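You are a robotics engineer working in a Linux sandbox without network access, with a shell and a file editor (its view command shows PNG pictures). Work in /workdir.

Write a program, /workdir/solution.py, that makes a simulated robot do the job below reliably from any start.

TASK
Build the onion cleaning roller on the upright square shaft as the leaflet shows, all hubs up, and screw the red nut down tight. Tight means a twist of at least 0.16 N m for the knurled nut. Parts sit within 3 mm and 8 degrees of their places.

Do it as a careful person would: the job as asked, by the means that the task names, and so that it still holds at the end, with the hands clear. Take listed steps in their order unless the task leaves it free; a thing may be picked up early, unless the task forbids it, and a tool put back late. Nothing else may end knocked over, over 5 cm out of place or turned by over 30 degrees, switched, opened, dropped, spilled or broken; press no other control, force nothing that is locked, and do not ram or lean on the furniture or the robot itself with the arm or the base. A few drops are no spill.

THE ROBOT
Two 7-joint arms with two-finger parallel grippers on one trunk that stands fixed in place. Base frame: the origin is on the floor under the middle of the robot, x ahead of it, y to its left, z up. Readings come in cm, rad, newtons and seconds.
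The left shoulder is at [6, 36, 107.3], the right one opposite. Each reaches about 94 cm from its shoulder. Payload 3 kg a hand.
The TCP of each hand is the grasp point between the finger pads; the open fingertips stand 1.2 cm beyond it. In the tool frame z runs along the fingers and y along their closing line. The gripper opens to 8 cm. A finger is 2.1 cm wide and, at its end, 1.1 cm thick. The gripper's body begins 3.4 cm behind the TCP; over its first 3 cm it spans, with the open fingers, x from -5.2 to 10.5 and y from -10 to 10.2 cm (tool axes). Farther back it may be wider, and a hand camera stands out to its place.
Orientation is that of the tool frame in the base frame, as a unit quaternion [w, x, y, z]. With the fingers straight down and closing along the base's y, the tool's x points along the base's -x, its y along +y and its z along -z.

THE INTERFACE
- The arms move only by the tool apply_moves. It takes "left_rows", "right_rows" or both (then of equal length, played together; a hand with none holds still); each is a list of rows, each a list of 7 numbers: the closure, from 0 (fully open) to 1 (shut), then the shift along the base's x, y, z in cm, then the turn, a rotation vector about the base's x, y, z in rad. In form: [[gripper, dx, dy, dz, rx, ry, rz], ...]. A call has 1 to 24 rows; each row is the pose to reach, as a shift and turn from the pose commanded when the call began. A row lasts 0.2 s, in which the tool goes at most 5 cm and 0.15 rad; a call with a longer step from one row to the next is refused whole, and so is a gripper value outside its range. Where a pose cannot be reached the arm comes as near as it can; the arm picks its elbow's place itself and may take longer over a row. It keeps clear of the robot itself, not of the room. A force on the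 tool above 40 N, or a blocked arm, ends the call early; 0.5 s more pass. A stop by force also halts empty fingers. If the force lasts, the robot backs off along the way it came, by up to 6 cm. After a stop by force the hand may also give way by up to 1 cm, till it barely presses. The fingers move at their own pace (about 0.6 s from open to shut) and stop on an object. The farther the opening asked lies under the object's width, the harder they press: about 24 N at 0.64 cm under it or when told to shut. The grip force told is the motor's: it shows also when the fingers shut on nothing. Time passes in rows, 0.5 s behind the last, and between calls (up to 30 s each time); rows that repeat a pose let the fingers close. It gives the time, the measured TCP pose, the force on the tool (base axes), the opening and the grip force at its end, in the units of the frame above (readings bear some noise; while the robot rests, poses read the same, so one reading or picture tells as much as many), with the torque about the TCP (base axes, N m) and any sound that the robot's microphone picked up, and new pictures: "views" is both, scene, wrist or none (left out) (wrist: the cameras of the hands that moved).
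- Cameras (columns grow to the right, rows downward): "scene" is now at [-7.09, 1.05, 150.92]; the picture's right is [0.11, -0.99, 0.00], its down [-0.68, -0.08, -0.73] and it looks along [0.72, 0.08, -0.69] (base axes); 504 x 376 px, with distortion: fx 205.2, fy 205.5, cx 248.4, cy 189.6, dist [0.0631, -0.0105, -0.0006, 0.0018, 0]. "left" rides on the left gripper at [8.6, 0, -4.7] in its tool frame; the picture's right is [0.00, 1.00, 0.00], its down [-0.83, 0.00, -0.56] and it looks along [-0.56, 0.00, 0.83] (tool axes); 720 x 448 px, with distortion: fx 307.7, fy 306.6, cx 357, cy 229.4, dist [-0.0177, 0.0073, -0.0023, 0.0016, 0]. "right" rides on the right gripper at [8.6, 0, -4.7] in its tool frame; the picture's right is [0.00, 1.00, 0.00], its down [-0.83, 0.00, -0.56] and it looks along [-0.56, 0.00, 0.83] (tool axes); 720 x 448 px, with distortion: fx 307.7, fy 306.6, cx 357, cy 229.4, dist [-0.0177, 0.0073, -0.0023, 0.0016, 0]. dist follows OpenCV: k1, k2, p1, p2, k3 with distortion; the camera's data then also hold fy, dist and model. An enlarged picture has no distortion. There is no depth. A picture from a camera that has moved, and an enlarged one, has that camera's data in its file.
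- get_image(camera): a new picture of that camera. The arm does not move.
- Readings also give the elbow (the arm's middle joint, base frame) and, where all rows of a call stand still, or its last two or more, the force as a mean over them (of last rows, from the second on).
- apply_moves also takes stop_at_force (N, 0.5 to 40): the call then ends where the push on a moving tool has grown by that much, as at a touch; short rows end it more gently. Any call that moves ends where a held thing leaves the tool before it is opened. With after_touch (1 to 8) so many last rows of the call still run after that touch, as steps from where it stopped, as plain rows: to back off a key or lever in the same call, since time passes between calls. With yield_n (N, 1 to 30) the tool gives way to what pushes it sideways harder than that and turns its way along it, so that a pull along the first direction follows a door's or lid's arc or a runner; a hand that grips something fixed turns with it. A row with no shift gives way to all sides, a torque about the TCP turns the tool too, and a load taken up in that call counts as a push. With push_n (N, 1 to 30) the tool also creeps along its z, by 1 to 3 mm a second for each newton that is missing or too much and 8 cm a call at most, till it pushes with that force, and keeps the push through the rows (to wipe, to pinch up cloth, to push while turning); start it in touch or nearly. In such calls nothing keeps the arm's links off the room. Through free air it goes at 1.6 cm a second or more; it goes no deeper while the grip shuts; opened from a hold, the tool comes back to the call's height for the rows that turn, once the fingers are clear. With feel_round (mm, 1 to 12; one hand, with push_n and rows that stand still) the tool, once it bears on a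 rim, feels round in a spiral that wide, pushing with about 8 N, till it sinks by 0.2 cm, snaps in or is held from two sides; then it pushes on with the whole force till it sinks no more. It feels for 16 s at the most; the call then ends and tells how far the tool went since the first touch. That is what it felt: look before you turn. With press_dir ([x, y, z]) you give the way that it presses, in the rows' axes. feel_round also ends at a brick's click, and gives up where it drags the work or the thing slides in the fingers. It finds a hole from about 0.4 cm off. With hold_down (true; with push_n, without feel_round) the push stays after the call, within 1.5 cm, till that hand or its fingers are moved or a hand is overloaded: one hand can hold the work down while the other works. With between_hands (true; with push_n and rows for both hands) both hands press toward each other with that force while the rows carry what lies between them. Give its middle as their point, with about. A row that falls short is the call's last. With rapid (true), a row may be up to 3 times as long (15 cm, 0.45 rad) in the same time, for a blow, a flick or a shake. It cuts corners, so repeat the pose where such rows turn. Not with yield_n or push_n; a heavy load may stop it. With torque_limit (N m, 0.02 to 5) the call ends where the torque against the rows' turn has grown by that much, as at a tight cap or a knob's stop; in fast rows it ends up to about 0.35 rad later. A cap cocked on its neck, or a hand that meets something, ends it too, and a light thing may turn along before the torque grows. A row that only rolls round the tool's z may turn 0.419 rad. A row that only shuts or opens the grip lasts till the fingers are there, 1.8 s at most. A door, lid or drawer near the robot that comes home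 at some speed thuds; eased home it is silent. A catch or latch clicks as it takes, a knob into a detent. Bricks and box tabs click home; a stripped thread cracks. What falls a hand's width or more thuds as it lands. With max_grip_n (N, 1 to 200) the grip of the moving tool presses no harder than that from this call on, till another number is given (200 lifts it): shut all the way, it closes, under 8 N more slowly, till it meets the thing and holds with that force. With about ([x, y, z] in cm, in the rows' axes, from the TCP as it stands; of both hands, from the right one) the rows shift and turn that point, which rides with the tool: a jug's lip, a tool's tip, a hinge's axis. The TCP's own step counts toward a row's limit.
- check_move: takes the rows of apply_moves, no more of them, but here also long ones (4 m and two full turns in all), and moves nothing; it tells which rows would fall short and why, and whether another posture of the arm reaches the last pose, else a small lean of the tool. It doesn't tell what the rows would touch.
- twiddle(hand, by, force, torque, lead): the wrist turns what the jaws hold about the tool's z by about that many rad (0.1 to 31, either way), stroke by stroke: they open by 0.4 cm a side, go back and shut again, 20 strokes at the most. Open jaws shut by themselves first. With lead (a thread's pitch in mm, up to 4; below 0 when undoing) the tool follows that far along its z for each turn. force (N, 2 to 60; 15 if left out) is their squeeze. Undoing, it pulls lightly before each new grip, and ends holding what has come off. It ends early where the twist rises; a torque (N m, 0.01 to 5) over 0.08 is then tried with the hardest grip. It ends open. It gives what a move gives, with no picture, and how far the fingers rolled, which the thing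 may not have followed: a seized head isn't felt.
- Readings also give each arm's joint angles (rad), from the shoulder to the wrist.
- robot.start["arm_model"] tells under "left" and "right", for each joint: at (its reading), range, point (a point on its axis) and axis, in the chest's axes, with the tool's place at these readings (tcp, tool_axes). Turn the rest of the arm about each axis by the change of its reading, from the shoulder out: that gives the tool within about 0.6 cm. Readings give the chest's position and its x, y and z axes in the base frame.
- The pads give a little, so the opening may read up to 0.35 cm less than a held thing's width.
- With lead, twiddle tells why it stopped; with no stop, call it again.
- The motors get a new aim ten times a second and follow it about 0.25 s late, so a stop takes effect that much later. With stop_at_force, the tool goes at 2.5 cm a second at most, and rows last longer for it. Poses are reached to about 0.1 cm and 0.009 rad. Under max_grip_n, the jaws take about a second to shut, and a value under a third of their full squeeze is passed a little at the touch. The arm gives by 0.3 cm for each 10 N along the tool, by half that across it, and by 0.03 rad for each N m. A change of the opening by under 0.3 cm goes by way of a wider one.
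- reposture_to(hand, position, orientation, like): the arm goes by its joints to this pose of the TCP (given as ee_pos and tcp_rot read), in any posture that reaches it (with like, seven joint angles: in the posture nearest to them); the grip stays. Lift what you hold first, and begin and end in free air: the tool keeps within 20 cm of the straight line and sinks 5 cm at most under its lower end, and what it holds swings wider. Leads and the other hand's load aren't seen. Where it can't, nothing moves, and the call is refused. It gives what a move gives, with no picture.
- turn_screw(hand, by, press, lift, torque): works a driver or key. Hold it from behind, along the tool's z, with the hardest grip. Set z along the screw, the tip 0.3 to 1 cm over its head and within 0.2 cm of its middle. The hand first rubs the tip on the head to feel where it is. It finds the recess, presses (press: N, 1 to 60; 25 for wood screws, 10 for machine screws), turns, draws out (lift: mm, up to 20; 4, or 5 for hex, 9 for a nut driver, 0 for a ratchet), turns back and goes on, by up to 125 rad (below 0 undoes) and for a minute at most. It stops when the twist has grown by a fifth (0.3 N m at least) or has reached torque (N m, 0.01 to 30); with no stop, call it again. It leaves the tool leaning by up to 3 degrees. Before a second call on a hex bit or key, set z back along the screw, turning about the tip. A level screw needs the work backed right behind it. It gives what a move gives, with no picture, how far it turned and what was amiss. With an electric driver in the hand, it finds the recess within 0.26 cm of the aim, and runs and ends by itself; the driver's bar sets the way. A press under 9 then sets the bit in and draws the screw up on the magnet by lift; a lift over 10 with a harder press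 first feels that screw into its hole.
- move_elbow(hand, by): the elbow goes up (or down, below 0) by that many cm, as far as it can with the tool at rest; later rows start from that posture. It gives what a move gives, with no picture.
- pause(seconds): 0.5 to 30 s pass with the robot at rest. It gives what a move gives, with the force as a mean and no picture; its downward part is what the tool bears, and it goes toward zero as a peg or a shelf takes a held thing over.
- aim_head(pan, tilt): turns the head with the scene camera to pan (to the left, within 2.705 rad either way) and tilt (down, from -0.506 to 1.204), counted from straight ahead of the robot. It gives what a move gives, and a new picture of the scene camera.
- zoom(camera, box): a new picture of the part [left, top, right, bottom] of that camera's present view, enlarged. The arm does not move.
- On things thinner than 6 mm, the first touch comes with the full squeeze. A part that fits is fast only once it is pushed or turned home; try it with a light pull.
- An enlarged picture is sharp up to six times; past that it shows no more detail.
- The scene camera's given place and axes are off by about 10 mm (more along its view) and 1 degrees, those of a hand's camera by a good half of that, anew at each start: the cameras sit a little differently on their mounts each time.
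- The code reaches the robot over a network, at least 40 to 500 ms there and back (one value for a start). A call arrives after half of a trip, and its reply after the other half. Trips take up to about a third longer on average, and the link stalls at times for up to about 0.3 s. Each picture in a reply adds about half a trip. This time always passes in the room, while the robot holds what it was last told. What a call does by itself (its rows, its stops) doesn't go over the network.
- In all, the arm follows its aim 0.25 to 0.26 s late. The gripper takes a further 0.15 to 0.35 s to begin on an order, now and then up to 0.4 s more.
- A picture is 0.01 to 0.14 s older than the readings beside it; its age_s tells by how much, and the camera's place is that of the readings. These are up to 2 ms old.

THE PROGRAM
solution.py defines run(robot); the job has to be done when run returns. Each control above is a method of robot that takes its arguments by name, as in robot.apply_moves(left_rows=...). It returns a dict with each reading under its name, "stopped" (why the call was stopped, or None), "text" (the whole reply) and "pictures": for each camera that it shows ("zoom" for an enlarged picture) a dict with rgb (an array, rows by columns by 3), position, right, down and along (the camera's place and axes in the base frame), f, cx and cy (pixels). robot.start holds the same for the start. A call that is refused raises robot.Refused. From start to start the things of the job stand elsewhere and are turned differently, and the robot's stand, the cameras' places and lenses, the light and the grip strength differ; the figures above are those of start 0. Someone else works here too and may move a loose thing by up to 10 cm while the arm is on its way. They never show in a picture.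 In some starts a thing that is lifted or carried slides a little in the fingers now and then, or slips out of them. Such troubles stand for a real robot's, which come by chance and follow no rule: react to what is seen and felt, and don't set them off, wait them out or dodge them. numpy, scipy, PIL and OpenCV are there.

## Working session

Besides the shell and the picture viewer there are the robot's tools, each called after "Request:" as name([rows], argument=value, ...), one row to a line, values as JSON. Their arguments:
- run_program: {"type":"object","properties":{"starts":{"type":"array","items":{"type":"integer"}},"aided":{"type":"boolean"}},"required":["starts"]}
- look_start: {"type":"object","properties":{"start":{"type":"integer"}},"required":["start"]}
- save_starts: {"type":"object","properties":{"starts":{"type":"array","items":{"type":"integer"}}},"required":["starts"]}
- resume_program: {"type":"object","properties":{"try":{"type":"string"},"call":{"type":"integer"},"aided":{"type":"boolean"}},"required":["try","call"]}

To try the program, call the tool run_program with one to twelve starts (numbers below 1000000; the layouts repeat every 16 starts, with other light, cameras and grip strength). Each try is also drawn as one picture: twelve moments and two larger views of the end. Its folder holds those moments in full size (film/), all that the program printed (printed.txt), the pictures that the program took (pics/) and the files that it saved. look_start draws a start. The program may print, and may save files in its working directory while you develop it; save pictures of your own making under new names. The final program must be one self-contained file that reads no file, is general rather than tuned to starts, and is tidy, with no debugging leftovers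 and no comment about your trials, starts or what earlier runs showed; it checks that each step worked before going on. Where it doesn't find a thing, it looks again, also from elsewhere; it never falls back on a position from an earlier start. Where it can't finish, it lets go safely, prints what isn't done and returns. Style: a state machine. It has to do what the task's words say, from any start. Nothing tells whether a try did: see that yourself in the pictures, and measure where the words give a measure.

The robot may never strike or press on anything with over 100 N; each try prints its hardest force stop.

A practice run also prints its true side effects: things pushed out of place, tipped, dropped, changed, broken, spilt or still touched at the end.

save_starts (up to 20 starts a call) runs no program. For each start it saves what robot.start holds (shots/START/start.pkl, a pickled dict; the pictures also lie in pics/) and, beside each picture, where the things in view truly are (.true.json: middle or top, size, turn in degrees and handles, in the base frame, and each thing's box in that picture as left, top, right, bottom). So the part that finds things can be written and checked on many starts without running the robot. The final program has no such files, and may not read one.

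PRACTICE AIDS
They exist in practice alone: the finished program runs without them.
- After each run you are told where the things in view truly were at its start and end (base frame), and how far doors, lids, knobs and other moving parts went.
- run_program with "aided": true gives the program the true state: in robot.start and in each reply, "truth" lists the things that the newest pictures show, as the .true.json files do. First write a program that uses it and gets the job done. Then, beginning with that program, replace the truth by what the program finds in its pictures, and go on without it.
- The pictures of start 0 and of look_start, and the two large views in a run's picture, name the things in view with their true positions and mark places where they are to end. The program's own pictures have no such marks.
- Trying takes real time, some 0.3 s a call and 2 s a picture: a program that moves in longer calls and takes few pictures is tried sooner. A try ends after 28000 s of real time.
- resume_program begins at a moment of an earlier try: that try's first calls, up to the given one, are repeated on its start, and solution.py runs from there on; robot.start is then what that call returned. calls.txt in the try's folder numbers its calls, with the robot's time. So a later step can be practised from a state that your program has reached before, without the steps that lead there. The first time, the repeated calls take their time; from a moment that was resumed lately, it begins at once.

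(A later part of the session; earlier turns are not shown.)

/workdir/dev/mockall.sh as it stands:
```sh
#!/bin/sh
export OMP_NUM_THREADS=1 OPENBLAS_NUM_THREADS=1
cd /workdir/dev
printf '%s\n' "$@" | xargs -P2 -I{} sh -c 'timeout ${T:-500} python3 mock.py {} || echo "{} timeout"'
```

```bash
cd /workdir; cat src/10_base.py src/20_parts.py
```

```text
"""Builds the onion cleaning roller on its shaft and screws the knurled nut down.

The hand cameras are calibrated on the four screws of the shaft's base plate. Each part is
then found, gripped from above, measured in the fingers, threaded on the shaft and let go to
slide home. Lengths are in cm, angles in rad, all in the robot's base frame.
"""
from collections import Counter
from contextlib import suppress
from copy import copy
from dataclasses import dataclass
from enum import Enum, auto
from itertools import islice

import cv2
import numpy as np
from scipy.optimize import least_squares
from scipy.spatial.transform import Rotation


# ----------------------------------------------------------------------------- the kit

@dataclass(frozen=True)
class Kind:
    """A kind of part; heights count from its underside."""
    name: str
    colour: str
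    radius: float
    height: float
    grip_radius: float
    shoulder: float     # the fingertips stay above this height
    waist: float        # the height of the outline that is seen from above
    face: float         # the radius at which its top face shows its colour
    square: bool        # whether its bore is square


BEARING = Kind("ball bearing", "red", 2.1, 1.2, 2.1, 0.0, 1.2, 1.5, False)
FLANGE = Kind("end flange", "dark", 2.9, 1.3, 1.5, 0.33, 0.3, 1.3, True)
BLUE = Kind("blue star", "blue", 4.1, 1.8, 1.6, 0.8, 0.9, 1.3, True)
YELLOW = Kind("yellow star", "yellow", 4.1, 1.8, 1.6, 0.8, 0.9, 1.3, True)
SPACER = Kind("white spacer", "pale", 1.5, 1.1, 1.5, 0.0, 1.0, 1.3, False)
PULLEY = Kind("drive pulley", "yellow", 2.6, 1.6, 2.6, 0.0, 1.1, 1.9, True)
NUT = Kind("knurled nut", "red", 1.6, 1.6, 1.6, 0.3, 1.1, 1.0, False)
STARS = (BLUE, YELLOW)
STEPS = (BEARING, FLANGE, BLUE, SPACER, YELLOW, SPACER, BLUE, SPACER, YELLOW, SPACER, BLUE,
         FLANGE, BEARING, SPACER, PULLEY, NUT)

# The base plate and its shaft; heights count from the table.
PLATE_HALF, PLATE_TOP = 5.4, 1.0
SCREW_HALF, SCREW_TOP = 4.2, 1.25
SEAT, SQUARE_TOP, STUD_TOP = 2.4, 22.9, 24.9
THREAD_PITCH_MM, TWIST, SQUEEZE = 1.25, 0.23, 25
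WORK_AREA = (18.5, 31.0)    # how far from the table's middle a part may be put, in depth and sideways
CORNERS = np.array([[1, 1, 0], [-1, 1, 0], [-1, -1, 0], [1, -1, 0]], float)

# The leaflet's board, and its drawings as (across, up the board, +1 yellow or -1 blue).
BOARD_WIDTH, BOARD_LENGTH, BOARD_LEAN = 42.0, 30.4, np.radians(30)
DRAWINGS = ((-16.2, 4.5, 1), (14.0, 4.0, 1), (12.1, 4.0, -1), (15.9, 4.0, -1), (-16.3, 8.5, 1),
            (-8.1, 10.7, -1), (-8.1, 8.4, 1), (-0.2, 8.4, -1), (-16.2, 17.4, 1), (-16.2, 14.9, -1),
            (-8.2, 15.3, 1), (-0.1, 17.4, -1), (-0.1, 15.0, 1), (7.9, 15.3, -1), (15.9, 17.4, 1),
            (15.9, 14.9, -1), (7.9, 24.0, -1), (15.9, 21.7, -1))

# The gripper, in its tool frame.
FINGERTIP, FINGER_HALF, PALM, OPENING = 1.2, 1.05, 3.4, 8.0
CAMERA_PLACE = np.array([8.58, 0.0, -4.66])
CAMERA_AXES = np.array([[0, 1, 0], [-0.8267, 0, -0.5626], [-0.5626, 0, 0.8267]]).T
MOUNT_PLAY = np.array([2.5, 2.5, 3.5, 0.05, 0.05, 0.05])    # the most that a camera may be off its place
DOWN = np.diag([-1.0, 1.0, -1.0])
UP = np.array([0.0, 0.0, 1.0])
HANDS = ("left", "right")
PLAIN_POSTURE = [0.0, -0.2, 0.0, 2.1, 0.0, 1.3, 0.0]


# ----------------------------------------------------------------------------- geometry

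def turn(vector):
    """Rotation matrices of rotation vectors."""
    vector = np.asarray(vector, float)
    flat = Rotation.from_rotvec(vector.reshape(-1, 3)).as_matrix()
    return flat.reshape(vector.shape[:-1] + (3, 3))


def turn_z(angle):
    return turn(np.multiply.outer(angle, UP))


def rotation_vector(matrix):
    flat = Rotation.from_matrix(matrix.reshape(-1, 3, 3)).as_rotvec()
    return flat.reshape(matrix.shape[:-2] + (3,))


def wrap(angle, period=2 * np.pi):
    return (angle + period / 2) % period - period / 2


def tool_axes(pose):
    """Tool axes of poses (x, y, z, yaw, roll, lean); a positive lean raises the camera."""
    angles = np.asarray(pose, float)[..., 3:]
    flat = Rotation.from_euler("ZXY", angles.reshape(-1, 3)).as_matrix() @ DOWN
    return flat.reshape(angles.shape[:-1] + (3, 3))


def leaning(yaws, leans):
    """Tool axes with these yaws and leans, and no roll."""
    return turn_z(yaws) @ turn(np.outer(leans, [0, 1, 0])) @ DOWN


def pose_of(position, axes, yaw):
    """Poses of these places and tool axes, wound to lie within half a turn of a yaw."""
    angles = Rotation.from_matrix(axes @ DOWN).as_euler("ZXY")
    angles[..., 0] = yaw + wrap(angles[..., 0] - yaw)
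    return np.concatenate([position, angles], -1)


def raised(pose, by):
    return pose + np.r_[0, 0, by, 0, 0, 0]


def apart(poses, others):
    """How far poses lie apart, with a turn counted as the arc that it sweeps at 8 cm."""
    return np.linalg.norm((poses - others) * [1, 1, 1, 8, 8, 8], axis=-1)


def level_grid(centre, half, step):
    """Points of a level square, rows along x and columns along y."""
    ticks = np.arange(-round(half / step), round(half / step) + 1) * step
    x, y = np.meshgrid(ticks, ticks, indexing="ij")
    return np.asarray(centre, float) + np.stack([x, y, 0 * x], -1)


def ramp(value, low, high):
    return np.clip((value - low) / (high - low), 0, 1).astype(np.float32)


def ring_mean(image, inner, outer, step):
    """The mean of a map over a ring round each of its points."""
    reach = int(outer / step) + 1
    radius = np.hypot(*np.mgrid[-reach:reach + 1, -reach:reach + 1]) * step
    kernel = ramp(radius, inner - step / 2, inner + step / 2) * ramp(radius, outer + step / 2,
                                                                     outer - step / 2)
    return cv2.filter2D(image, -1, kernel / kernel.sum(), borderType=cv2.BORDER_CONSTANT)


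def peak(score):
    return np.unravel_index(np.argmax(score), score.shape)


# ----------------------------------------------------------------------------- pictures

class View:
    """A picture with its camera; mount is the camera's shift and turn from its given place."""

    def __init__(self, picture, mount=np.zeros(6)):
        self.picture = picture
        self.log = np.log(np.asarray(picture["rgb"], np.float32) + 10)
        axes = np.array([picture["right"], picture["down"], picture["along"]], float).T
        self.given_axes = Rotation.from_matrix(axes).as_matrix()
        self.given_place = np.array(picture["position"], float)
        self.focal = np.array([picture["f"], picture.get("fy", picture["f"])], float)
        self.middle = np.array([picture["cx"], picture["cy"]], float)
        self.size = np.array(self.log.shape[1::-1])
        self.remount(mount)

    def remount(self, mount):
        self.place = self.given_place + self.given_axes @ mount[:3]
        self.axes = self.given_axes @ turn(mount[3:])

    def tool(self):
        """The TCP and the tool's axes of the hand that took the picture."""
        axes = Rotation.from_matrix(self.given_axes @ CAMERA_AXES.T).as_matrix()
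        return self.given_place - axes @ CAMERA_PLACE, axes

    def fingers(self, opening):
        """The pixels that the hand's own fingers cover."""
        tcp, axes = self.tool()
        mask = np.zeros(self.log.shape[:2], np.uint8)
        profile = ((-0.05, 1.3), (1.3, 1.3), (3.0, -3.0), (0.1, -3.0))
        for side in (-1, 1):
            corners = np.array([(x, side * (opening / 2 + y), z) for x in (-1.1, 1.1) for y, z in profile])
            pixels = self.project(tcp + corners @ axes.T).astype(np.int32)
            cv2.fillConvexPoly(mask, cv2.convexHull(pixels), 1)
        return mask > 0

    def project(self, points):
        local = (points - self.place) @ self.axes
        flat = np.clip(local[..., :2] / np.maximum(local[..., 2:], 1e-3), -1.7, 1.7)
        if self.picture.get("dist") is not None:
            k1, k2, p1, p2, k3 = self.picture["dist"]
            x, y = flat[..., 0], flat[..., 1]
            r = x * x + y * y
            gain = 1 + r * (k1 + r * (k2 + r * k3))
            flat = np.stack([x * gain + 2 * p1 * x * y + p2 * (r + 2 * x * x),
                             y * gain + p1 * (r + 2 * y * y) + 2 * p2 * x * y], -1)
        return flat * self.focal + self.middle

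    def shows(self, points):
        pixel = self.project(points)
        return np.all((pixel >= 1) & (pixel <= self.size - 2), -1)

    def sample(self, points, image=None):
        """The picture's log colours, or a map of the same size, at a 2-D array of points."""
        pixel = self.project(points).astype(np.float32)
        return cv2.remap(self.log if image is None else image, pixel, None, cv2.INTER_LINEAR)

    def tint(self, window):
        """Log colours against the median of their surroundings."""
        rgb = np.ascontiguousarray(self.picture["rgb"], np.uint8)
        return self.log - np.log(cv2.medianBlur(rgb, window | 1).astype(np.float32) + 10)


def tealness(tint):
    red, green, blue = np.moveaxis(tint, -1, 0)
    return ramp(green - red, 0.12, 0.24) * ramp(np.abs(blue - green - 0.05), 0.3, 0.18)


def yellowness(tint):
    return (tint[..., 0] + tint[..., 1]) / 2 - tint[..., 2]


def find_plate(views):
    """The rough middle of the teal base plate's top, or None."""
    step, best, found = 0.5, 0.6, None
    maps = [tealness(view.tint(view.size[0] // 5)) for view in views]
    for height in np.arange(56.0, 96.0, 2.0):
        grid = level_grid([55, 0, height], 75, step)
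        score = 0
        for view, teal in zip(views, maps):
            flat = view.sample(grid, teal)
            score = score + np.maximum(ring_mean(flat, 3.2, 5.2, step) - ring_mean(flat, 8, 10, step)
                                       - ring_mean(flat, 0, 2.3, step) / 2 - 0.3, 0)
        if score.max() > best:
            best, found = score.max(), grid[peak(score)]
    return found


def find_screws(view, middle):
    """Pixels of three or four of the base plate's screws, each with its direction from the middle."""
    step = 0.035
    grid = level_grid(middle, 9.5, step)
    flat, shown = view.sample(grid), view.shows(grid)
    radius = np.linalg.norm(grid - middle, axis=-1)
    zones = shown & (radius > 8), shown & (np.abs(radius - 4.1) < 0.9)
    if min(zone.sum() for zone in zones) < 2000:
        return []
    green, grey = cv2.GaussianBlur(flat[..., 1] - flat[..., 0], (0, 0), 2), flat.mean(-1)
    table, plate = (np.median(green[zone]) for zone in zones)
    teal = ramp((green - table) / max(plate - table, 0.05), 0.25, 0.45) * shown
    socket = ring_mean(grey, 0.3, 0.46, step) - ring_mean(grey, 0, 0.22, step)
    socket *= cv2.dilate(np.uint8(ring_mean(teal, 0.65, 0.95, step) > 0.75), np.ones((9, 9)))
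    spots = []
    while socket.max() > 0.15 and len(spots) < 4:
        offset = np.linalg.norm(grid - grid[peak(socket)], axis=-1)
        weight = np.maximum(socket - 0.7 * socket.max(), 0) * (offset < 0.4)
        spots.append(np.einsum("ij,ijk->k", weight, grid) / weight.sum())
        socket *= offset > 6
    if len(spots) < 3:
        return []
    diagonal = max(((one, other) for one in spots for other in spots),
                   key=lambda pair: np.linalg.norm(pair[0] - pair[1]))
    arms = spots - np.mean(diagonal, 0)
    if np.abs(np.linalg.norm(arms, axis=1) / (SCREW_HALF * np.sqrt(2)) - 1).max() > 0.18:
        return []
    away = middle - view.place
    along, beside, _ = (arms @ turn_z(np.arctan2(away[1], away[0]))).T
    clear = (along < 0) | (np.abs(beside) > 1.9)    # not half hidden by the shaft
    return [(np.arctan2(arms[index, 1], arms[index, 0]), view.project(spots[index]))
            for index in np.flatnonzero(clear)]


def calibrate(sightings, middle):
    """Fits a camera's mount to its (view, screws) of the plate.

    Returns the mount, the middle of the screws, the plate's yaw and the misfit in pixels.
    """
    yaw = wrap(sightings[0][1][0][0] - np.pi / 4, np.pi / 2)

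    def misfit(guess):
        errors = []
        for view, screws in sightings:
            view.remount(guess[:6])
            index = [round((angle - yaw - np.pi / 4) / (np.pi / 2)) % 4 for angle, _ in screws]
            points = guess[6:9] + (CORNERS[index] * SCREW_HALF) @ turn_z(guess[9]).T
            error = view.project(points) - [pixel for _, pixel in screws]
            errors.extend((error - 0.8 * error.mean(0)).ravel())    # the arm's own error is common
        return np.r_[errors, guess[:6] / MOUNT_PLAY * 0.8]

    first = least_squares(misfit, np.r_[np.zeros(6), middle, yaw])
    fit = least_squares(misfit, first.x, loss="cauchy", f_scale=0.4)
    return fit.x[:6], fit.x[6:9], fit.x[9], np.median(np.abs(fit.fun[:-6]))


def board_points(board, across, up):
    """Points on the leaflet's board; board is the middle of its foot and the yaw it leans to."""
    back = np.array([np.cos(board[3]), np.sin(board[3]), 0])
    slope = back * np.sin(BOARD_LEAN) + UP * np.cos(BOARD_LEAN)
    return board[:3] + np.multiply.outer(across, np.cross(back, UP)) + np.multiply.outer(up, slope)


def find_board(views, foot, near=None):
    """Where the leaflet stands, by the blue and yellow of its drawings; near is an earlier guess."""
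    maps = [np.clip(cv2.GaussianBlur(yellowness(view.tint(41)), (0, 0), 1.5), -0.2, 0.2) / 0.2
            for view in views]
    if near is None:
        step, grid, yaws = 0.5, level_grid(foot, 70, 0.5), np.radians(np.arange(0, 360, 1.5))
    else:
        step, grid = 0.25, level_grid(np.r_[near[:2], foot[2]], 30, 0.25)
        yaws = near[3] + np.radians(np.arange(-6, 6.1, 0.75))
    layers = {}
    for _, up, _ in DRAWINGS:
        points = grid + UP * up * np.cos(BOARD_LEAN)
        layers[up] = (sum(view.sample(points, tint) for view, tint in zip(views, maps))
                      / np.maximum(sum(view.shows(points) for view in views), 2)).astype(np.float32)
    best, found = 0.2 * len(DRAWINGS), near
    for yaw in yaws:
        score = 0
        for across, up, sign in DRAWINGS:
            shift = board_points(np.r_[0, 0, 0, yaw], across, up) / step
            warp = np.array([[1, 0, -shift[1]], [0, 1, -shift[0]]])
            score = score + sign * cv2.warpAffine(layers[up], warp, grid.shape[:2])
        if score.max() > best:
            best, found = score.max(), np.r_[grid[peak(score)], yaw]
    return found
# ----------------------------------------------------------------------------- finding parts

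@dataclass(eq=False)
class Part:
    """A loose part; place is the middle of its lower face. Its axes are known once it is measured."""
    kind: Kind
    place: np.ndarray
    score: float = 0.0
    axes: np.ndarray = None

    @property
    def axis(self):
        return UP if self.axes is None else self.axes[:, 2]

    @property
    def hub_down(self):
        return self.axis[2] < 0

    @property
    def tilt(self):
        """The turn by which it lies off the level."""
        return turn(np.cross(UP, self.axis) * np.sign(self.axis[2]))

    def lies_like(self, other):
        return np.linalg.norm(self.place - other.place) < 0.8 and self.axis @ other.axis > np.cos(0.1)


def colour_maps(tint):
    """How much each point has each colour of the kit, from its log colours against the table's."""
    bright, yellow = tint.mean(-1), yellowness(tint)
    red = tint[..., 0] - tint[..., 1]
    plain = ramp(np.abs(yellow), 0.3, 0.15) * ramp(np.abs(red), 0.22, 0.12)
    return {
        "blue": ramp(-yellow, 0.25, 0.5),
        "yellow": ramp(yellow, 0.3, 0.55) * ramp(red / np.maximum(yellow, 0.1), 0.9, 0.6),
        "red": ramp(red, 0.15, 0.35) * ramp(red / np.maximum(yellow, 0.1), 0.7, 1.1),
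        "dark": ramp(-bright, 0.3, 0.55) * ramp(np.abs(yellow), 0.4, 0.25) * ramp(red, 0.3, 0.2),
        "pale": plain * ramp(bright, -0.55, -0.35),
    }


def table_colour(view, centre):
    """The table's log colour round a point, or the picture's own where that is out of view."""
    points = level_grid(centre, 13, 0.5)
    colours = view.sample(points)[view.shows(points) & (np.abs(points - centre).max(-1) > 6.2)]
    if len(colours) < 40:
        colours = view.log[::4, ::4].reshape(-1, 3)
    return np.median(colours[colours.mean(1) >= np.percentile(colours.mean(1), 40)], 0)


def part_scores(tint, shown, step):
    """For each kind, a map of how well a part with its middle at each point fits the colours."""
    bright = tint.mean(-1)
    dim = np.where(shown, -bright, np.median(-bright[shown]) if shown.any() else 0)
    shade = cv2.medianBlur(np.uint8(np.clip(dim, 0, 0.35) * 500), int(13 / step) | 1) / np.float32(500)
    maps = {name: value * shown for name, value in colour_maps(tint + shade[..., None]).items()}

    def mean(name, inner, outer):
        return ring_mean(maps[name], inner, outer, step)

    def alone(radius):
        return ramp(mean("pale", radius + 0.7, radius + 1.4), 0.3, 0.6)

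    def star(colour):
        arms = mean(colour, 2.9, 3.7)
        return ((mean(colour, 1.1, 2.3) - mean(colour, 4.6, 5.4) - mean(colour, 0, 0.4) / 8)
                * ramp(arms, 0.12, 0.25) * ramp(arms, 0.95, 0.8) * alone(4.1))

    sectors = []
    for angle in np.arange(12) * np.pi / 6:
        def shifted(radius):
            warp = np.array([[1, 0, radius * np.cos(angle) / step],
                             [0, 1, radius * np.sin(angle) / step]])
            return cv2.warpAffine(bright, warp, bright.shape[::-1])
        sectors.append(shifted(1.25) - (shifted(0.6) + shifted(2.0)) / 2)
    white_ring = np.sort(sectors, 0)[1:7].mean(0)
    return {
        BLUE: star("blue"),
        YELLOW: star("yellow"),
        PULLEY: (mean("yellow", 1.2, 2.4) - 2.5 * mean("yellow", 3.1, 3.9)) * alone(2.6),
        FLANGE: (mean("dark", 0, 3.0) - mean("dark", 3.3, 4.0)) * alone(2.9),
        NUT: (mean("red", 0.55, 1.3) - 2 * mean("red", 1.9, 2.6)) * alone(1.6),
        BEARING: 1.2 * (mean("red", 1.35, 1.7) - 1.5 * mean("red", 0, 1.0)
                        - mean("red", 2.3, 3.0)) * alone(2.1),
        SPACER: (white_ring / (np.abs(white_ring) + 0.06) * alone(1.5)
                 * ramp(mean("pale", 1.05, 1.45), 0.6, 0.9)),
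    }


def find_parts(view, room, centre, half, opening):
    """The loose parts that a picture shows on the table within half of centre."""
    step = 0.15
    grid = level_grid(np.r_[centre[:2], room.table + 1.2], half + 6, step)
    tint = view.sample(grid) - table_colour(view, room.inward(centre, 5))
    shown = (view.shows(grid) & ~room.hidden(view.place, grid)
             & (view.sample(grid, np.uint8(view.fingers(opening))) == 0))
    found = []
    for kind, score in part_scores(tint, shown, step).items():
        while score.max() > 0.62:
            spot = grid[peak(score)]
            place = spot + (spot - view.place) * (1.2 - kind.waist) / (view.place[2] - spot[2])
            if np.abs(place - centre)[:2].max() < half:
                found.append(Part(kind, np.r_[place[:2], room.table], score.max()))
            score = score * (np.linalg.norm(grid - spot, axis=-1) > 1.6 * kind.radius)
    return distinct(found)


def distinct(parts, older=()):
    """The best of each group of sightings that would overlap; older ones give way to all others."""
    kept = []
    for part in [*sorted(parts, key=lambda part: -part.score), *older]:
        if all(np.linalg.norm(part.place - other.place) > 0.6 * (part.kind.radius + other.kind.radius)
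               for other in kept):
            kept.append(part)
    return kept


def colour_share(view, room, kind, place):
    """How much of the near side of its top face has the part's colour, were it at this place."""
    toward = view.place - place
    angles = np.arctan2(toward[1], toward[0]) + np.linspace(-1.6, 1.6, 21)
    ring = place + np.c_[kind.face * np.cos(angles), kind.face * np.sin(angles), kind.height + 0 * angles]
    tint = view.sample(ring[None]) - table_colour(view, room.foot)
    return colour_maps(tint)[kind.colour].mean()


# ----------------------------------------------------------------------------- measuring parts

STAR_ARM = np.array([(0.92, -1.76), (1.68, -2.15), (2.61, -2.40), (3.46, -2.27), (3.65, -2.07),
                     (3.61, -1.85), (2.77, -1.60), (2.22, -1.30), (1.80, -0.91)])


def edge(corners, height, face, hole=False, spacing=0.22):
    """Rows of point, tangent, face normal and wall normal along an anticlockwise level outline."""
    rows = []
    for start, end in zip(corners[:-1], corners[1:]):
        length = np.linalg.norm(end - start)
        along = (end - start) / length
        wall = np.zeros(2) if hole else np.array([along[1], -along[0]])
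        count = max(1, round(length / spacing))
        for share in (np.arange(count) + 0.5) / count:
            rows.append([np.r_[start + share * (end - start), height], np.r_[along, 0],
                         face * UP, np.r_[wall, 0]])
    return rows


def circle(radius, height, face, hole=False):
    angles = np.linspace(0, 2 * np.pi, 41)
    return edge(radius * np.c_[np.cos(angles), np.sin(angles)], height, face, hole, spacing=9)


def square_hole(height):
    corners = CORNERS[[0, 1, 2, 3, 0], :2] * 0.765
    return edge(corners, height, 1, True, 0.11) + edge(corners, 0, -1, True, 0.11)


def star_edges():
    rows = square_hole(1.8) + circle(1.575, 1.8, 1)
    for angle in np.arange(8) * np.pi / 4:
        arm = STAR_ARM @ turn_z(angle)[:2, :2].T
        rows += edge(arm, 0.8, 1, spacing=0.5) + edge(arm, 0, -1, spacing=0.5)
    return rows


OUTLINES = {kind: np.array(rows, np.float32) for kind, rows in {
    BEARING: (circle(2.02, 1.2, 1) + circle(2.04, 0, -1) + circle(1.75, 1.2, 1, True)
              + circle(1.26, 1.2, 1, True) + circle(1.04, 1.2, 1, True)),
    FLANGE: square_hole(1.3) + circle(1.5, 1.3, 1) + circle(2.88, 0.33, 1) + circle(2.87, 0, -1),
    BLUE: star_edges(),
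    YELLOW: star_edges(),
    SPACER: circle(1.46, 1.1, 1) + circle(1.45, 0, -1) + circle(1.04, 1.1, 1, True),
    PULLEY: square_hole(1.6) + circle(2.56, 1.6, 1) + circle(2.55, 0, -1),
    NUT: circle(1.49, 1.6, 1) + circle(1.48, 0.5, -1) + circle(0.42, 1.6, 1, True),
}.items()}


def edge_map(view, blur, hidden):
    """The picture's edge tensor at a blur in pixels, scaled to steps of log colour."""
    smooth = cv2.GaussianBlur(view.log, (0, 0), blur)
    scale = np.hypot(blur, 1.2) * 2.5 / 8
    across, down = (cv2.Sobel(smooth, -1, *order) * scale for order in ((1, 0), (0, 1)))
    tensor = np.stack([(across * across - down * down).mean(-1), (2 * across * down).mean(-1)], -1)
    return (tensor * (~hidden)[..., None]).astype(np.float32)


def edge_scores(view, tensor, kind, places, axes):
    """How well the outline lies on the picture's edges, for many poses of a part."""
    eye = np.einsum("nji,nj->ni", axes, view.place - places).astype(np.float32)
    point, tangent, face, wall = np.moveaxis(OUTLINES[kind], 1, 0)
    visible = np.zeros((len(places), len(point)), bool)
    for normal in (face, wall):
        visible |= eye @ normal.T > np.sum(point * normal, -1) + 0.1
    to_world = np.swapaxes(axes, 1, 2)
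    pixel = view.project(point @ to_world + places[:, None])
    along = view.project((point + 0.02 * tangent) @ to_world + places[:, None]) - pixel
    along /= np.linalg.norm(along, axis=-1, keepdims=True) + 1e-9
    value = cv2.remap(tensor, pixel.astype(np.float32), None, cv2.INTER_LINEAR)
    step = np.sqrt(np.maximum(value[..., 0] * (along[..., 1] ** 2 - along[..., 0] ** 2)
                              - value[..., 1] * 2 * along[..., 0] * along[..., 1], 0))
    return np.sum(step / (step + 0.12) * visible, 1) / np.maximum(visible.sum(1), 1)


def fit_part(view, kind, place, axes, spread, frame=np.eye(3), hidden=None):
    """Finds a part's pose near a guess by laying its outline on the picture's edges.

    spread bounds the shifts along the frame's axes, the tilts about its x and y and the spin
    about the part's own axis. Returns the middle of its underside, its axes and the score.
    """
    random = np.random.default_rng(0)
    spread = np.asarray(spread, float) * np.r_[np.ones(5), kind.square]
    hidden = np.zeros(view.log.shape[:2], bool) if hidden is None else hidden
    pixels_per_cm = view.focal[0] / np.linalg.norm(view.place - place)
    middle = place + axes[:, 2] * kind.height / 2

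    def poses(guesses):
        turned = turn(guesses[:, 3:5] @ frame[:, :2].T) @ axes @ turn_z(guesses[:, 5])
        return middle + guesses[:, :3] @ frame.T - turned[:, :, 2] * kind.height / 2, turned

    guesses = random.uniform(-1, 1, (4000, 6)) * spread
    for blur in (0.1, 0.08, 0.06, 0.045, 0.035, 0.028, 0.022, 0.018, 0.015, 0.015, 0.015, 0.015):
        tensor = edge_map(view, max(blur * pixels_per_cm, 0.7), hidden)
        scores = edge_scores(view, tensor, kind, *poses(guesses))
        best = guesses[np.argsort(-scores)[:40]]
        pick = random.integers(0, 40, (3, 500))
        jitter = random.normal(0, blur, (500, 6)) * [0.5, 0.5, 0.5, 0.25, 0.25, 0.3]
        stride = (best[pick[1]] - best[pick[2]]) * random.uniform(0, 0.7, (500, 1))
        guesses = np.r_[best, best[pick[0] // 2] + stride + jitter]
        guesses[:, :5] = np.clip(guesses[:, :5], -spread[:5], spread[:5])
        guesses[:, 5] *= kind.square
    places, turned = poses(best[:1])
    return places[0], turned[0], scores.max()


def measure_loose(view, room, part, hidden):
    """Measures a loose part: flat and hub up or, after a fall, propped on something or hub down.

    Tells whether its outline was found.
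    """
    kind, spot, fits = part.kind, np.r_[part.place[:2], room.table], []
    lays = [(0.0, 0.9, 0.0)]    # lift, sideways play and tilt
    if room.clutter_distance(spot + UP / 2, part) < kind.radius:
        lays.append((0.6, 1.2, 0.4))
    for axes in (np.eye(3), DOWN) if kind in (FLANGE, *STARS) else (np.eye(3),):
        flipped = kind.height * (axes is DOWN)
        for lift, play, tilt in lays:
            place, turned, score = fit_part(view, kind, spot + UP * (lift + flipped), axes,
                                            (play, play, lift, tilt, tilt, np.pi / 4), hidden=hidden)
            fits.append((score - 0.04 * lift, place + flipped * turned[:, 2], turned))
        score, part.place, part.axes = max(fits, key=lambda fit: fit[0])
        if score > 0.52:
            return True
    return False
```

```bash
cd /workdir; cat src/30_arm.py src/40_plan.py src/50_hand.py
```

```text
# ----------------------------------------------------------------------------- the room and the arms

def box_distance(points, half):
    """Distance from points, given in a box's own frame, to the box."""
    beyond = np.abs(points) - half
    return np.linalg.norm(np.maximum(beyond, 0), axis=-1) + np.minimum(beyond.max(-1), 0)


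def post_distance(points, foot, radius, height):
    """Distance from points to an upright cylinder."""
    local = points - foot
    return box_distance(np.stack([np.hypot(local[..., 0], local[..., 1]), local[..., 2]], -1),
                        np.array([radius, height]))


class Room:
    """What is known of the table: the shaft with its stack, the leaflet and the loose parts."""

    def __init__(self, foot, board):
        self.foot = foot
        self.yaw = board[3]
        self.board = board
        self.stack = SEAT
        self.stack_radius = 2.9
        self.parts = []

    @property
    def table(self):
        return self.foot[2]

    @property
    def axes(self):
        """The table's axes: those of the base plate, with the first pointing at the leaflet."""
        return turn_z(self.board[3] + wrap(self.yaw - self.board[3], np.pi / 2))

    @property
    def back(self):
        """The level direction from the table's front to its back."""
        return self.axes[:, 0]

    @property
    def middle(self):
        return self.foot + 8 * self.back

    def inward(self, point, by):
        """A point moved toward the table's middle."""
        offset = self.middle - point
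        return point + offset * by / max(np.linalg.norm(offset), by)

    def on_shaft(self, height):
        return self.foot + UP * height

    def board_frame(self):
        origin = board_points(self.board, 0.0, 0.0)
        across, up = (board_points(self.board, *unit) - origin for unit in np.eye(2))
        return origin + up * BOARD_LENGTH / 2, np.c_[across, up, np.cross(across, up)]

    def fixture_distance(self, points):
        """Distance from points to the shaft and what is on it."""
        return np.minimum(post_distance(points, self.foot, 1.0, STUD_TOP),
                          post_distance(points, self.foot, self.stack_radius, self.stack))

    def board_distance(self, points):
        """Distance from points to the leaflet, and to the wall taken to stand close behind it."""
        middle, axes = self.board_frame()
        half = np.array([BOARD_WIDTH / 2, BOARD_LENGTH / 2, 0.3])
        behind = (points - self.board[:3]) @ self.back
        return np.minimum(box_distance((points - middle) @ axes + [0, 0, 0.3], half), 23 - behind)

    def clutter_distance(self, points, but=None):
        """Distance from points to the base plate and the loose parts."""
        distance = box_distance((points - self.foot) @ turn_z(self.yaw),
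                                np.array([PLATE_HALF, PLATE_HALF, SCREW_TOP]))
        for part in self.parts:
            if part is not but:
                distance = np.minimum(distance, post_distance(points, part.place, part.kind.radius,
                                                              part.kind.height))
        return distance

    def room_round(self, places, part):
        """The room to spare round the part, were it to lie at these places."""
        points = np.c_[places[:, :2], np.full(len(places), self.table + 0.5)]
        return np.minimum(self.clutter_distance(points, part), self.board_distance(points)) - part.kind.radius

    def can_slide(self, part, shift):
        """Whether a shift takes the part to a free place, by no tighter way and no nearer an edge."""
        places = part.place + np.outer((0, 0.3, 0.65, 1), shift)
        spans, spare = np.abs((places - self.middle) @ self.axes)[:, :2], self.room_round(places, part) - 0.5
        return (spare[-1] > 0 and spare.min() > min(spare[0] - 0.01, 0)
                and np.all(spans <= np.maximum(spans[0], WORK_AREA)))

    def hidden(self, eye, points):
        """Which points near the table lie on the base plate, or behind the leaflet or the stack."""
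        covered = np.abs((points - self.foot) @ turn_z(self.yaw))[..., :2].max(-1) < 2.5
        middle, axes = self.board_frame()
        start, end = (eye - middle) @ axes, (points - middle) @ axes
        share = start[2] / np.where(start[2] == end[..., 2], 1e-9, start[2] - end[..., 2])
        crossing = start[:2] + share[..., None] * (end[..., :2] - start[:2])
        covered |= ((share > 0) & (share < 1.03)
                    & np.all(np.abs(crossing) < [BOARD_WIDTH / 2, BOARD_LENGTH / 2 + 0.5], -1))
        for height in np.arange(SEAT, min(STUD_TOP + 0.5, eye[2] - self.table - 1), 0.7):
            share = (self.table + height - eye[2]) / (points[..., 2:] - eye[2])
            crossing = eye + share * (points - eye) - self.foot
            radius = self.stack_radius + 0.3 if height < self.stack else 1.0
            covered |= np.hypot(crossing[..., 0], crossing[..., 1]) < radius
        return covered


# Balls (x, y, z, radius) that cover the hand, in the tool frame.
HAND_BALLS = np.array(
    [(x, y, z, 3) for x in (-2.4, 2.4) for y in np.linspace(-7.1, 7.1, 6) for z in (-6.4, -9)]
    + [(0, y, z, r) for side in (-1, 1) for y, z, r in ((8.8 * side, -4.8, 1.4), (8 * side, -7.6, 3),
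                                                        (6 * side, -12.5, 3.2))]
    + [(8.8, 0, -6.2, 2.1), (6.3, 0, -7.2, 1.2), (0, 0, -13, 5), (0, 0, -19.7, 5.6), (0, 0, -23.7, 6)], float)
# Balls (along the wrist's axis, along the forearm, radius) that cover the forearm, from the wrist.
FOREARM_BALLS = np.array([(0, 0, 6), (4, 0, 6), (8.5, 0, 6), (9.5, -5, 4.8), (9, -8, 4.8),
                          (8.5, -11, 4.8), (8, -14, 5), (5, -18, 5.6), (0, -22, 6.3), (0, -28, 6.3)], float)


def finger_balls(opening):
    """Balls that cover both fingers."""
    one = [(x, 0.55, z, 0.55) for x in (-0.6, 0, 0.6) for z in (0.65, -0.2)]
    one += [(0, 1.0, -1.3, 1.2), (0, 1.5, -2.6, 1.4)]
    return np.array([(x, side * (y + opening / 2), z, r) for x, y, z, r in one for side in (-1, 1)])


def part_balls(kind, place, axes):
    """Balls that cover a part with this pose."""
    angles = np.arange(8) * np.pi / 4
    ring = np.c_[np.cos(angles), np.sin(angles), 0 * angles] * (kind.radius - 0.9)
    return np.c_[place + (ring + UP * kind.height / 2) @ axes.T, np.full(8, 1.0)]


class Arm:
    """One arm's kinematics, for many postures at a time."""

    def __init__(self, start, hand):
        model = start["arm_model"][hand]
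        chest, origin = np.array(start["chest axes"]).T, np.array(start["chest position"])
        self.inward = 1.0 if hand == "right" else -1.0
        self.zero, self.limits = np.array(model["at"]), np.array(model["range"])
        self.points = np.array(model["point"]) @ chest.T + origin
        self.axes = np.array(model["axis"]) @ chest.T
        self.axes /= np.linalg.norm(self.axes, axis=1, keepdims=True)
        self.tcp = chest @ model["tcp"] + origin
        self.tool = Rotation.from_matrix(chest @ np.array(model["tool_axes"]).T).as_matrix()
        self.shoulder = self.points[1]

    def forward(self, joints):
        """The TCP, the tool's axes, and each joint's point and axis."""
        turns = turn(self.axes * (joints - self.zero)[..., None])
        rotation, shift = np.tile(np.eye(3), (len(joints), 1, 1)), np.zeros((len(joints), 3))
        points, axes = [], []
        for index, (point, axis) in enumerate(zip(self.points, self.axes)):
            points.append(rotation @ point + shift)
            axes.append(rotation @ axis)
            rotation = rotation @ turns[:, index]
            shift = points[-1] - rotation @ point
        return rotation @ self.tcp + shift, rotation @ self.tool, np.stack(points, 1), np.stack(axes, 1)

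    def toward(self, joints, poses):
        """The least joint motion toward poses, as the arm itself moves."""
        tcp, tool, points, axes = self.forward(joints)
        jacobian = np.concatenate([np.cross(axes, tcp[:, None] - points) / 100, axes], -1)
        error = np.c_[(poses[:, :3] - tcp) / 100,
                      rotation_vector(tool_axes(poses) @ np.swapaxes(tool, 1, 2))]
        normal = np.swapaxes(jacobian, 1, 2) @ jacobian + 1e-5 * np.eye(6)
        change = (jacobian @ np.linalg.solve(normal, error[..., None]))[..., 0]
        return joints + change / np.maximum(np.abs(change).max(1, keepdims=True) / 0.4, 1)

    def balls(self, joints, in_hand):
        """Centres and radii of the balls that cover the arm; in_hand come first."""
        tcp, tool, points, axes = self.forward(joints)
        hand = np.r_[in_hand, HAND_BALLS]
        forearm = points[:, 4] - points[:, 3]
        along = axes[:, 4] * np.sign(np.sum(axes[:, 4] * forearm, -1, keepdims=True))
        centres = [tcp[:, None] + hand[:, :3] @ np.swapaxes(tool, 1, 2),
                   points[:, 4, None] + FOREARM_BALLS[:, :1] * self.inward * axes[:, 5, None]
                   + FOREARM_BALLS[:, 1:2] * along[:, None],
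                   points[:, 3, None] + np.array([[-6], [0], [6]]) * axes[:, 3, None]]
        return np.concatenate(centres, 1), np.r_[hand[:, 3], FOREARM_BALLS[:, 2], 6.5, 6.5, 6.5]

    def slack(self, joints, poses):
        """How far the postures are from the joints' ends and from a stretched arm, in rad."""
        tcp = self.forward(joints)[0]
        ends = np.minimum(joints - self.limits[:, 0], self.limits[:, 1] - joints).min(1)
        reached = np.linalg.norm(tcp - poses[:, :3], axis=1) < 0.8
        return np.where(reached, np.minimum(ends - 0.12, joints[:, 3] - 0.62), -1.0)
# ----------------------------------------------------------------------------- planning

TRAVEL = STUD_TOP + 5.5     # the TCP's height over the table when it crosses the shaft
HOVER = 7.0                 # how far the hand stands off a part while it looks at it
FINGER_GAP = 0.7            # between each open finger and the part
LEANS = (0.0, 0.15, 0.3, 0.45, 0.6, 0.75)
RIM_LEAN = 0.85             # the lean at which a hub-down part is taken up
TIP_LEAN, TIP_HEIGHT = -1.15, 8.5       # the lean and the TCP's height at which it is let go


def leg(start, end, stride, swing):
    """Evenly spaced poses from start, left out, to end, with steps of at most stride and swing."""
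    change = end - start
    yaw, roll, lean = np.moveaxis(np.abs(change[..., 3:]), -1, 0)
    steps = max(np.linalg.norm(change[..., :3], axis=-1).max() / stride,
                np.hypot(yaw + lean, roll).max() / swing, 1)
    return [start + change * share for share in np.linspace(0, 1, int(np.ceil(steps)) + 1)[1:]]


def backed_off(poses, by):
    """Poses drawn back along the tool's own axis."""
    shift = tool_axes(poses)[..., 2] * by
    return poses - np.concatenate([shift, 0 * shift], -1)


def aloft(poses, height):
    """Poses lifted straight up to a height, where they lie under it."""
    lifted = np.array(poses, float)
    lifted[..., 2] = np.maximum(lifted[..., 2], height)
    return lifted


def grip_poses(part, yaws, leans):
    """Poses that hold a part by the fingertips, with their lowest corners just over its shoulder."""
    tools, across = part.tilt @ leaning(yaws, leans), -0.9 * leans
    height = 0.2 + (FINGER_HALF - np.abs(across)) * np.abs(np.sin(leans))
    points = part.place + np.outer(height + (0 if part.hub_down else part.kind.shoulder), part.tilt[:, 2])
    tip = np.c_[across, 0 * across, FINGERTIP + 0 * across]
    return pose_of(points - np.einsum("nij,nj->ni", tools, tip), tools, yaws)


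def rim_poses(part, yaws):
    """Poses that hold a hub-down part by its rim: a flange across its middle, a star by two arms."""
    x, y = part.axes[:2, :2] @ STAR_ARM[4]
    yaws = yaws - wrap(yaws - np.arctan2(y, x), np.pi / 4)
    poses = grip_poses(part, yaws, np.full(len(yaws), RIM_LEAN))
    poses[:, :2] += np.c_[np.cos(yaws), np.sin(yaws)] * (2.6 if part.kind in STARS else -0.3)
    return poses


def as_held(part, pose):
    """The part's place and upright axes in the tool frame, once the fingers have squared it up."""
    tool = tool_axes(pose)
    axes = tool.T @ (part.tilt if part.axes is None or part.hub_down else part.axes)
    return (part.place - pose[:3]) @ tool * [1, 0, 1], turn([axes[1, 2] / axes[2, 2], 0, 0]) @ axes


def drag_points(part, direction):
    """Where a fingertip may draw a part along: in its bore, or on a star's two foremost arms."""
    points = [part.tilt[:, 2] * (part.kind.height - 0.4)]
    if part.kind in STARS and not part.hub_down:
        arms = turn_z(np.arange(8) * np.pi / 4) @ [2.95, -2.0, part.kind.shoulder - 0.2] @ part.axes.T
        points.extend(arms[np.argsort(arms @ direction)[-2:]])
    return part.place + points


def touch_poses(point, yaws, leans, sides):
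    """Poses that set the edge of one open finger on a point."""
    tools = leaning(yaws, leans)
    tip = np.c_[0.15 - FINGER_HALF + 0 * sides, sides * (OPENING / 2 + 0.55), FINGERTIP + 0 * sides]
    return pose_of(point - np.einsum("nij,nj->ni", tools, tip), tools, yaws)


def viewpoints(points, yaws, tilts, aims, heights):
    """Poses whose camera, at heights over the points, sees them along aims in its own frame."""
    tools = turn(tilts) @ turn_z(yaws) @ DOWN
    rays = np.einsum("nij,nj->ni", tools @ CAMERA_AXES, aims)
    places = points + rays * (heights / np.minimum(rays[:, 2], -0.1))[:, None] - tools @ CAMERA_PLACE
    return pose_of(places, tools, yaws)


def information(poses, points):
    """What seeing the points from each pose tells of the camera's mount and of their own place."""
    tools = tool_axes(poses)
    axes = tools @ CAMERA_AXES
    local = (points - (poses[:, :3] + tools @ CAMERA_PLACE)[:, None]) @ axes
    square = np.sum(local ** 2, -1)[..., None, None]
    across = (np.eye(3) - local[..., None] * local[..., None, :] / square) / np.sqrt(square)
    slopes = np.concatenate([across, np.cross(across, local[..., None, :]) / 10,
                             across @ np.swapaxes(axes, 1, 2)[:, None]], -1)
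    return np.einsum("npij,npik->njk", slopes, slopes) / 3e-4 ** 2


def combinations(*choices):
    return tuple(grid.ravel() for grid in np.meshgrid(*choices))


class Rehearsal:
    """Plays many ways of one arm in thought, and drops those that are tight or out of reach."""

    def __init__(self, hand, room, idle, costs, board_gap):
        self.arm, self.room, self.idle, self.board_gap = hand.arm, room, idle, board_gap
        self.costs = np.array(costs, float)
        self.alive = np.arange(len(self.costs))
        self.joints = np.tile(hand.joints, (len(self.costs), 1))
        self.ways = [np.tile(hand.pose, (len(self.costs), 1))]
        self.least = np.full(len(self.costs), 1.5)
        self.floors = None

    def clearance(self, joints, in_hand, part, on_shaft):
        """The room to spare round each of the arm's balls; part is the one that it may touch."""
        centres, radii = self.arm.balls(joints, in_hand)
        room, bulk = self.room, np.arange(len(radii)) >= len(in_hand)
        height = centres[..., 2] - room.table
        spare = np.where(bulk, height - 0.6, np.inf)
        spare = np.minimum(spare, room.board_distance(centres) - self.board_gap)
        spare = np.minimum(spare, np.linalg.norm(centres - self.idle, axis=-1) - 17)
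        if not on_shaft:
            spare = np.minimum(spare, room.fixture_distance(centres) - 0.5)
        low = height - radii < 4
        spare[low] = np.minimum(spare[low], room.clutter_distance(centres[low], part) - 0.25)
        return spare - radii

    def margins(self, joints, poses, *what):
        return np.c_[self.clearance(joints, *what), 6 * self.arm.slack(joints, poses)]

    def go(self, poses, in_hand, part=None, on_shaft=False):
        """Adds a straight leg to each way; no way may get tighter than the arm stands now."""
        start, end = self.ways[-1], np.broadcast_to(poses, self.ways[-1].shape)
        self.ways.append(end)
        if not len(self.alive) or np.abs(end - start).max() < 1e-6:
            return self
        what = in_hand, part, on_shaft
        if self.floors is None:
            self.floors = np.minimum(self.margins(self.joints[:1], start[:1], *what) - 0.1, 0)
        for step in leg(start, end, 3.5, 0.25):
            before, target = self.joints[self.alive], step[self.alive]
            joints = self.arm.toward(self.arm.toward(before, target), target)
            margins = self.margins(joints, target, *what)
            self.joints[self.alive] = joints
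            self.costs[self.alive] += 0.15 * np.linalg.norm(joints - before, axis=1)
            self.least[self.alive] = np.minimum(self.least[self.alive], margins.min(1))
            self.alive = self.alive[np.all(margins > self.floors, 1)]
            if not len(self.alive):
                break
        return self

    def travel(self, poses, in_hand, part=None):
        """Adds a way to poses: straight where they are near, else over the shaft's height."""
        start, height = self.ways[-1], self.room.table + TRAVEL
        near = (apart(poses, start) < 5)[:, None]
        self.go(np.where(near, start, aloft(start, height)), in_hand, part)
        self.go(np.where(near, start, aloft(poses, height)), in_hand, part)
        return self.go(poses, in_hand, part)

    def ranked(self):
        """The ways that are left, the cheapest first, each as its waypoints and its last posture."""
        for index in self.alive[np.argsort((self.costs - self.least)[self.alive])]:
            yield [poses[index] for poses in self.ways[1:]], self.joints[index]

    def best(self):
        """The waypoints of the cheapest way, or None."""
        return next((way for way, _ in self.ranked()), None)
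# ----------------------------------------------------------------------------- one hand

class Hand:
    """Moves one hand and takes its pictures."""

    def __init__(self, robot, name):
        self.robot, self.name = robot, name
        self.arm = Arm(robot.start, name)
        self.mount = np.zeros(6)
        self.shaft = None       # the shaft's foot and yaw as this hand's camera measured them
        self.closure = 0.0
        self.pose = np.zeros(6)     # as commanded
        self.read(robot.start)
        self.reset()

    def read(self, reply):
        w, x, y, z = reply[f"{self.name}_tcp_rot"]
        axes = Rotation.from_quat([x, y, z, w]).as_matrix()
        self.measured = pose_of(reply[f"{self.name}_ee_pos"], axes, self.pose[3])
        self.joints = np.array(reply[f"{self.name}_joint angles"], float)
        self.opening = reply[f"{self.name}_gripper_width"]

    def reset(self):
        """Takes the measured pose for the commanded one."""
        self.pose, self.readings = self.measured, 1

    def imagined(self, pose, joints):
        """This hand as it would stand at a pose, in a posture near the given one."""
        hand = copy(self)
        for _ in range(3):
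            joints = self.arm.toward(joints[None], pose[None])[0]
        hand.pose, hand.joints = pose, joints
        return hand

    def yaws(self, step):
        """Yaws that span the range of the wrist's last joint."""
        sense = np.sign(self.arm.forward(self.joints[None])[3][0, 6, 2])
        middle = round(sense * (self.arm.limits[6].mean() - self.joints[6]) / step)
        return self.pose[3] + step * (middle + np.arange(-round(3.6 / step), round(3.6 / step) + 1))

    def play(self, poses, **options):
        """Plays poses as rows; tells whether the last one was reached."""
        poses, start = np.array(poses), self.pose
        turns = rotation_vector(tool_axes(poses) @ tool_axes(start).T)
        rows = np.c_[np.full(len(poses), self.closure), poses[:, :3] - start[:3], turns]
        reply = self.robot.apply_moves(**{f"{self.name}_rows": rows.tolist()}, **options)
        self.pose = poses[-1]
        self.read(reply)
        reached = not reply["stopped"] and apart(self.measured, self.pose) < 0.8
        if reached:     # the mean of the arm's small errors corrects what is taken to be commanded
            self.readings = min(self.readings + 1, 8)
            self.pose = self.pose + (self.measured - self.pose) / self.readings
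        else:
            self.reset()
        if "row's line" in (reply["stopped"] or ""):
            line = poses[-1] - start
            self.pose = start + line * ((self.measured - start)[:3] @ line[:3]) / (line[:3] @ line[:3])
        return reached

    def follow(self, waypoints, stride=4.0, **options):
        """Goes through the waypoints in straight legs; tells whether it got to the last one."""
        left = [pose for pose, before in zip(waypoints, [self.pose, *waypoints])
                if apart(pose, before) > 0.05]
        while left:
            poses = []
            while left and len(poses) < 20:
                steps = leg(poses[-1] if poses else self.pose, left[0], stride, 0.135)
                if len(poses) + len(steps) <= 20:
                    steps.append(left.pop(0))
                poses = (poses + steps)[:20]
            poses += poses[-1:] * (0 if left or options else 2)     # lets the arm come to rest
            if not self.play(poses, **options):
                return False
        return True

    def unwind(self):
        """Brings the elbow back over the arm, with the tool staying where it is."""
        x, y, z, w = Rotation.from_matrix(tool_axes(self.pose)).as_quat()
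        with suppress(self.robot.Refused):
            self.read(self.robot.reposture_to(hand=self.name, position=self.pose[:3].tolist(),
                                              orientation=[w, x, y, z], like=PLAIN_POSTURE))
            self.reset()

    def aim_fingers(self, opening):
        """Sets the opening for the moves that follow."""
        self.closure = float(np.clip(1 - opening / OPENING, 0, 1))

    def set_fingers(self, opening):
        self.aim_fingers(opening)
        return self.play([self.pose])

    def look(self):
        return View(self.robot.get_image(camera=self.name)["pictures"][self.name], self.mount)

    def look_close(self, point, span):
        """An enlarged picture that shows span cm, top to bottom, round a point."""
        lens = self.robot.start["pictures"][self.name]
        size = np.array(np.shape(lens["rgb"])[1::-1])
        local = ((point - self.measured[:3]) @ tool_axes(self.measured) - CAMERA_PLACE) @ CAMERA_AXES
        local = (local - self.mount[:3]) @ turn(self.mount[3:])
        half = np.clip(span / 2 * lens["f"] / local[2], 38, size[1] / 2 - 2) * np.array([1.6, 1])
        middle = np.clip(local[:2] / local[2] * lens["f"] + [lens["cx"], lens["cy"]], half, size - half)
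        box = np.r_[middle - half, middle + half].tolist()
        return View(self.robot.zoom(camera=self.name, box=box)["pictures"]["zoom"], self.mount)
```

```bash
cd /workdir; nproc; time dev/mockall.sh 0 14 15 3
```

```text
2
0 0 ok 36 [1.98 0.02] U 8:[90. 32.]0.75 U U
15 0 ok 47 [2.22 0.06] 1:[80.  8.]0.45 8:[90. 44.]0.60 U U 15:[ 74. -18.]0.60 U
3 0 ok 27 [2.1  0.17] 8:[92. 30.]0.60 14:[ 92. -26.]0.60 U
14 0 ok 150 [-1.34  0.02] U A4 DRAG4[ 90. -11.]r by[-6.9  4. ] A4 U A8 DRAG8[ 93. -44.]r DRAG8[ 92. -25.]r by[-6.9  4. ] A8 A8 DRAG8[ 93. -44.]r DRAG8[ 93. -44.]r DRAG8[ 93. -44.]r !drag:r(b-0.1 s0.13) by[0. 8.] A8 A8 DRAG8[ 93. -36.]r by[-6.9  4. ] A8 U 15:[ 36. -26.]0.45 U
real	2m31.370s
user	4m6.446s
sys	0m11.806s
```

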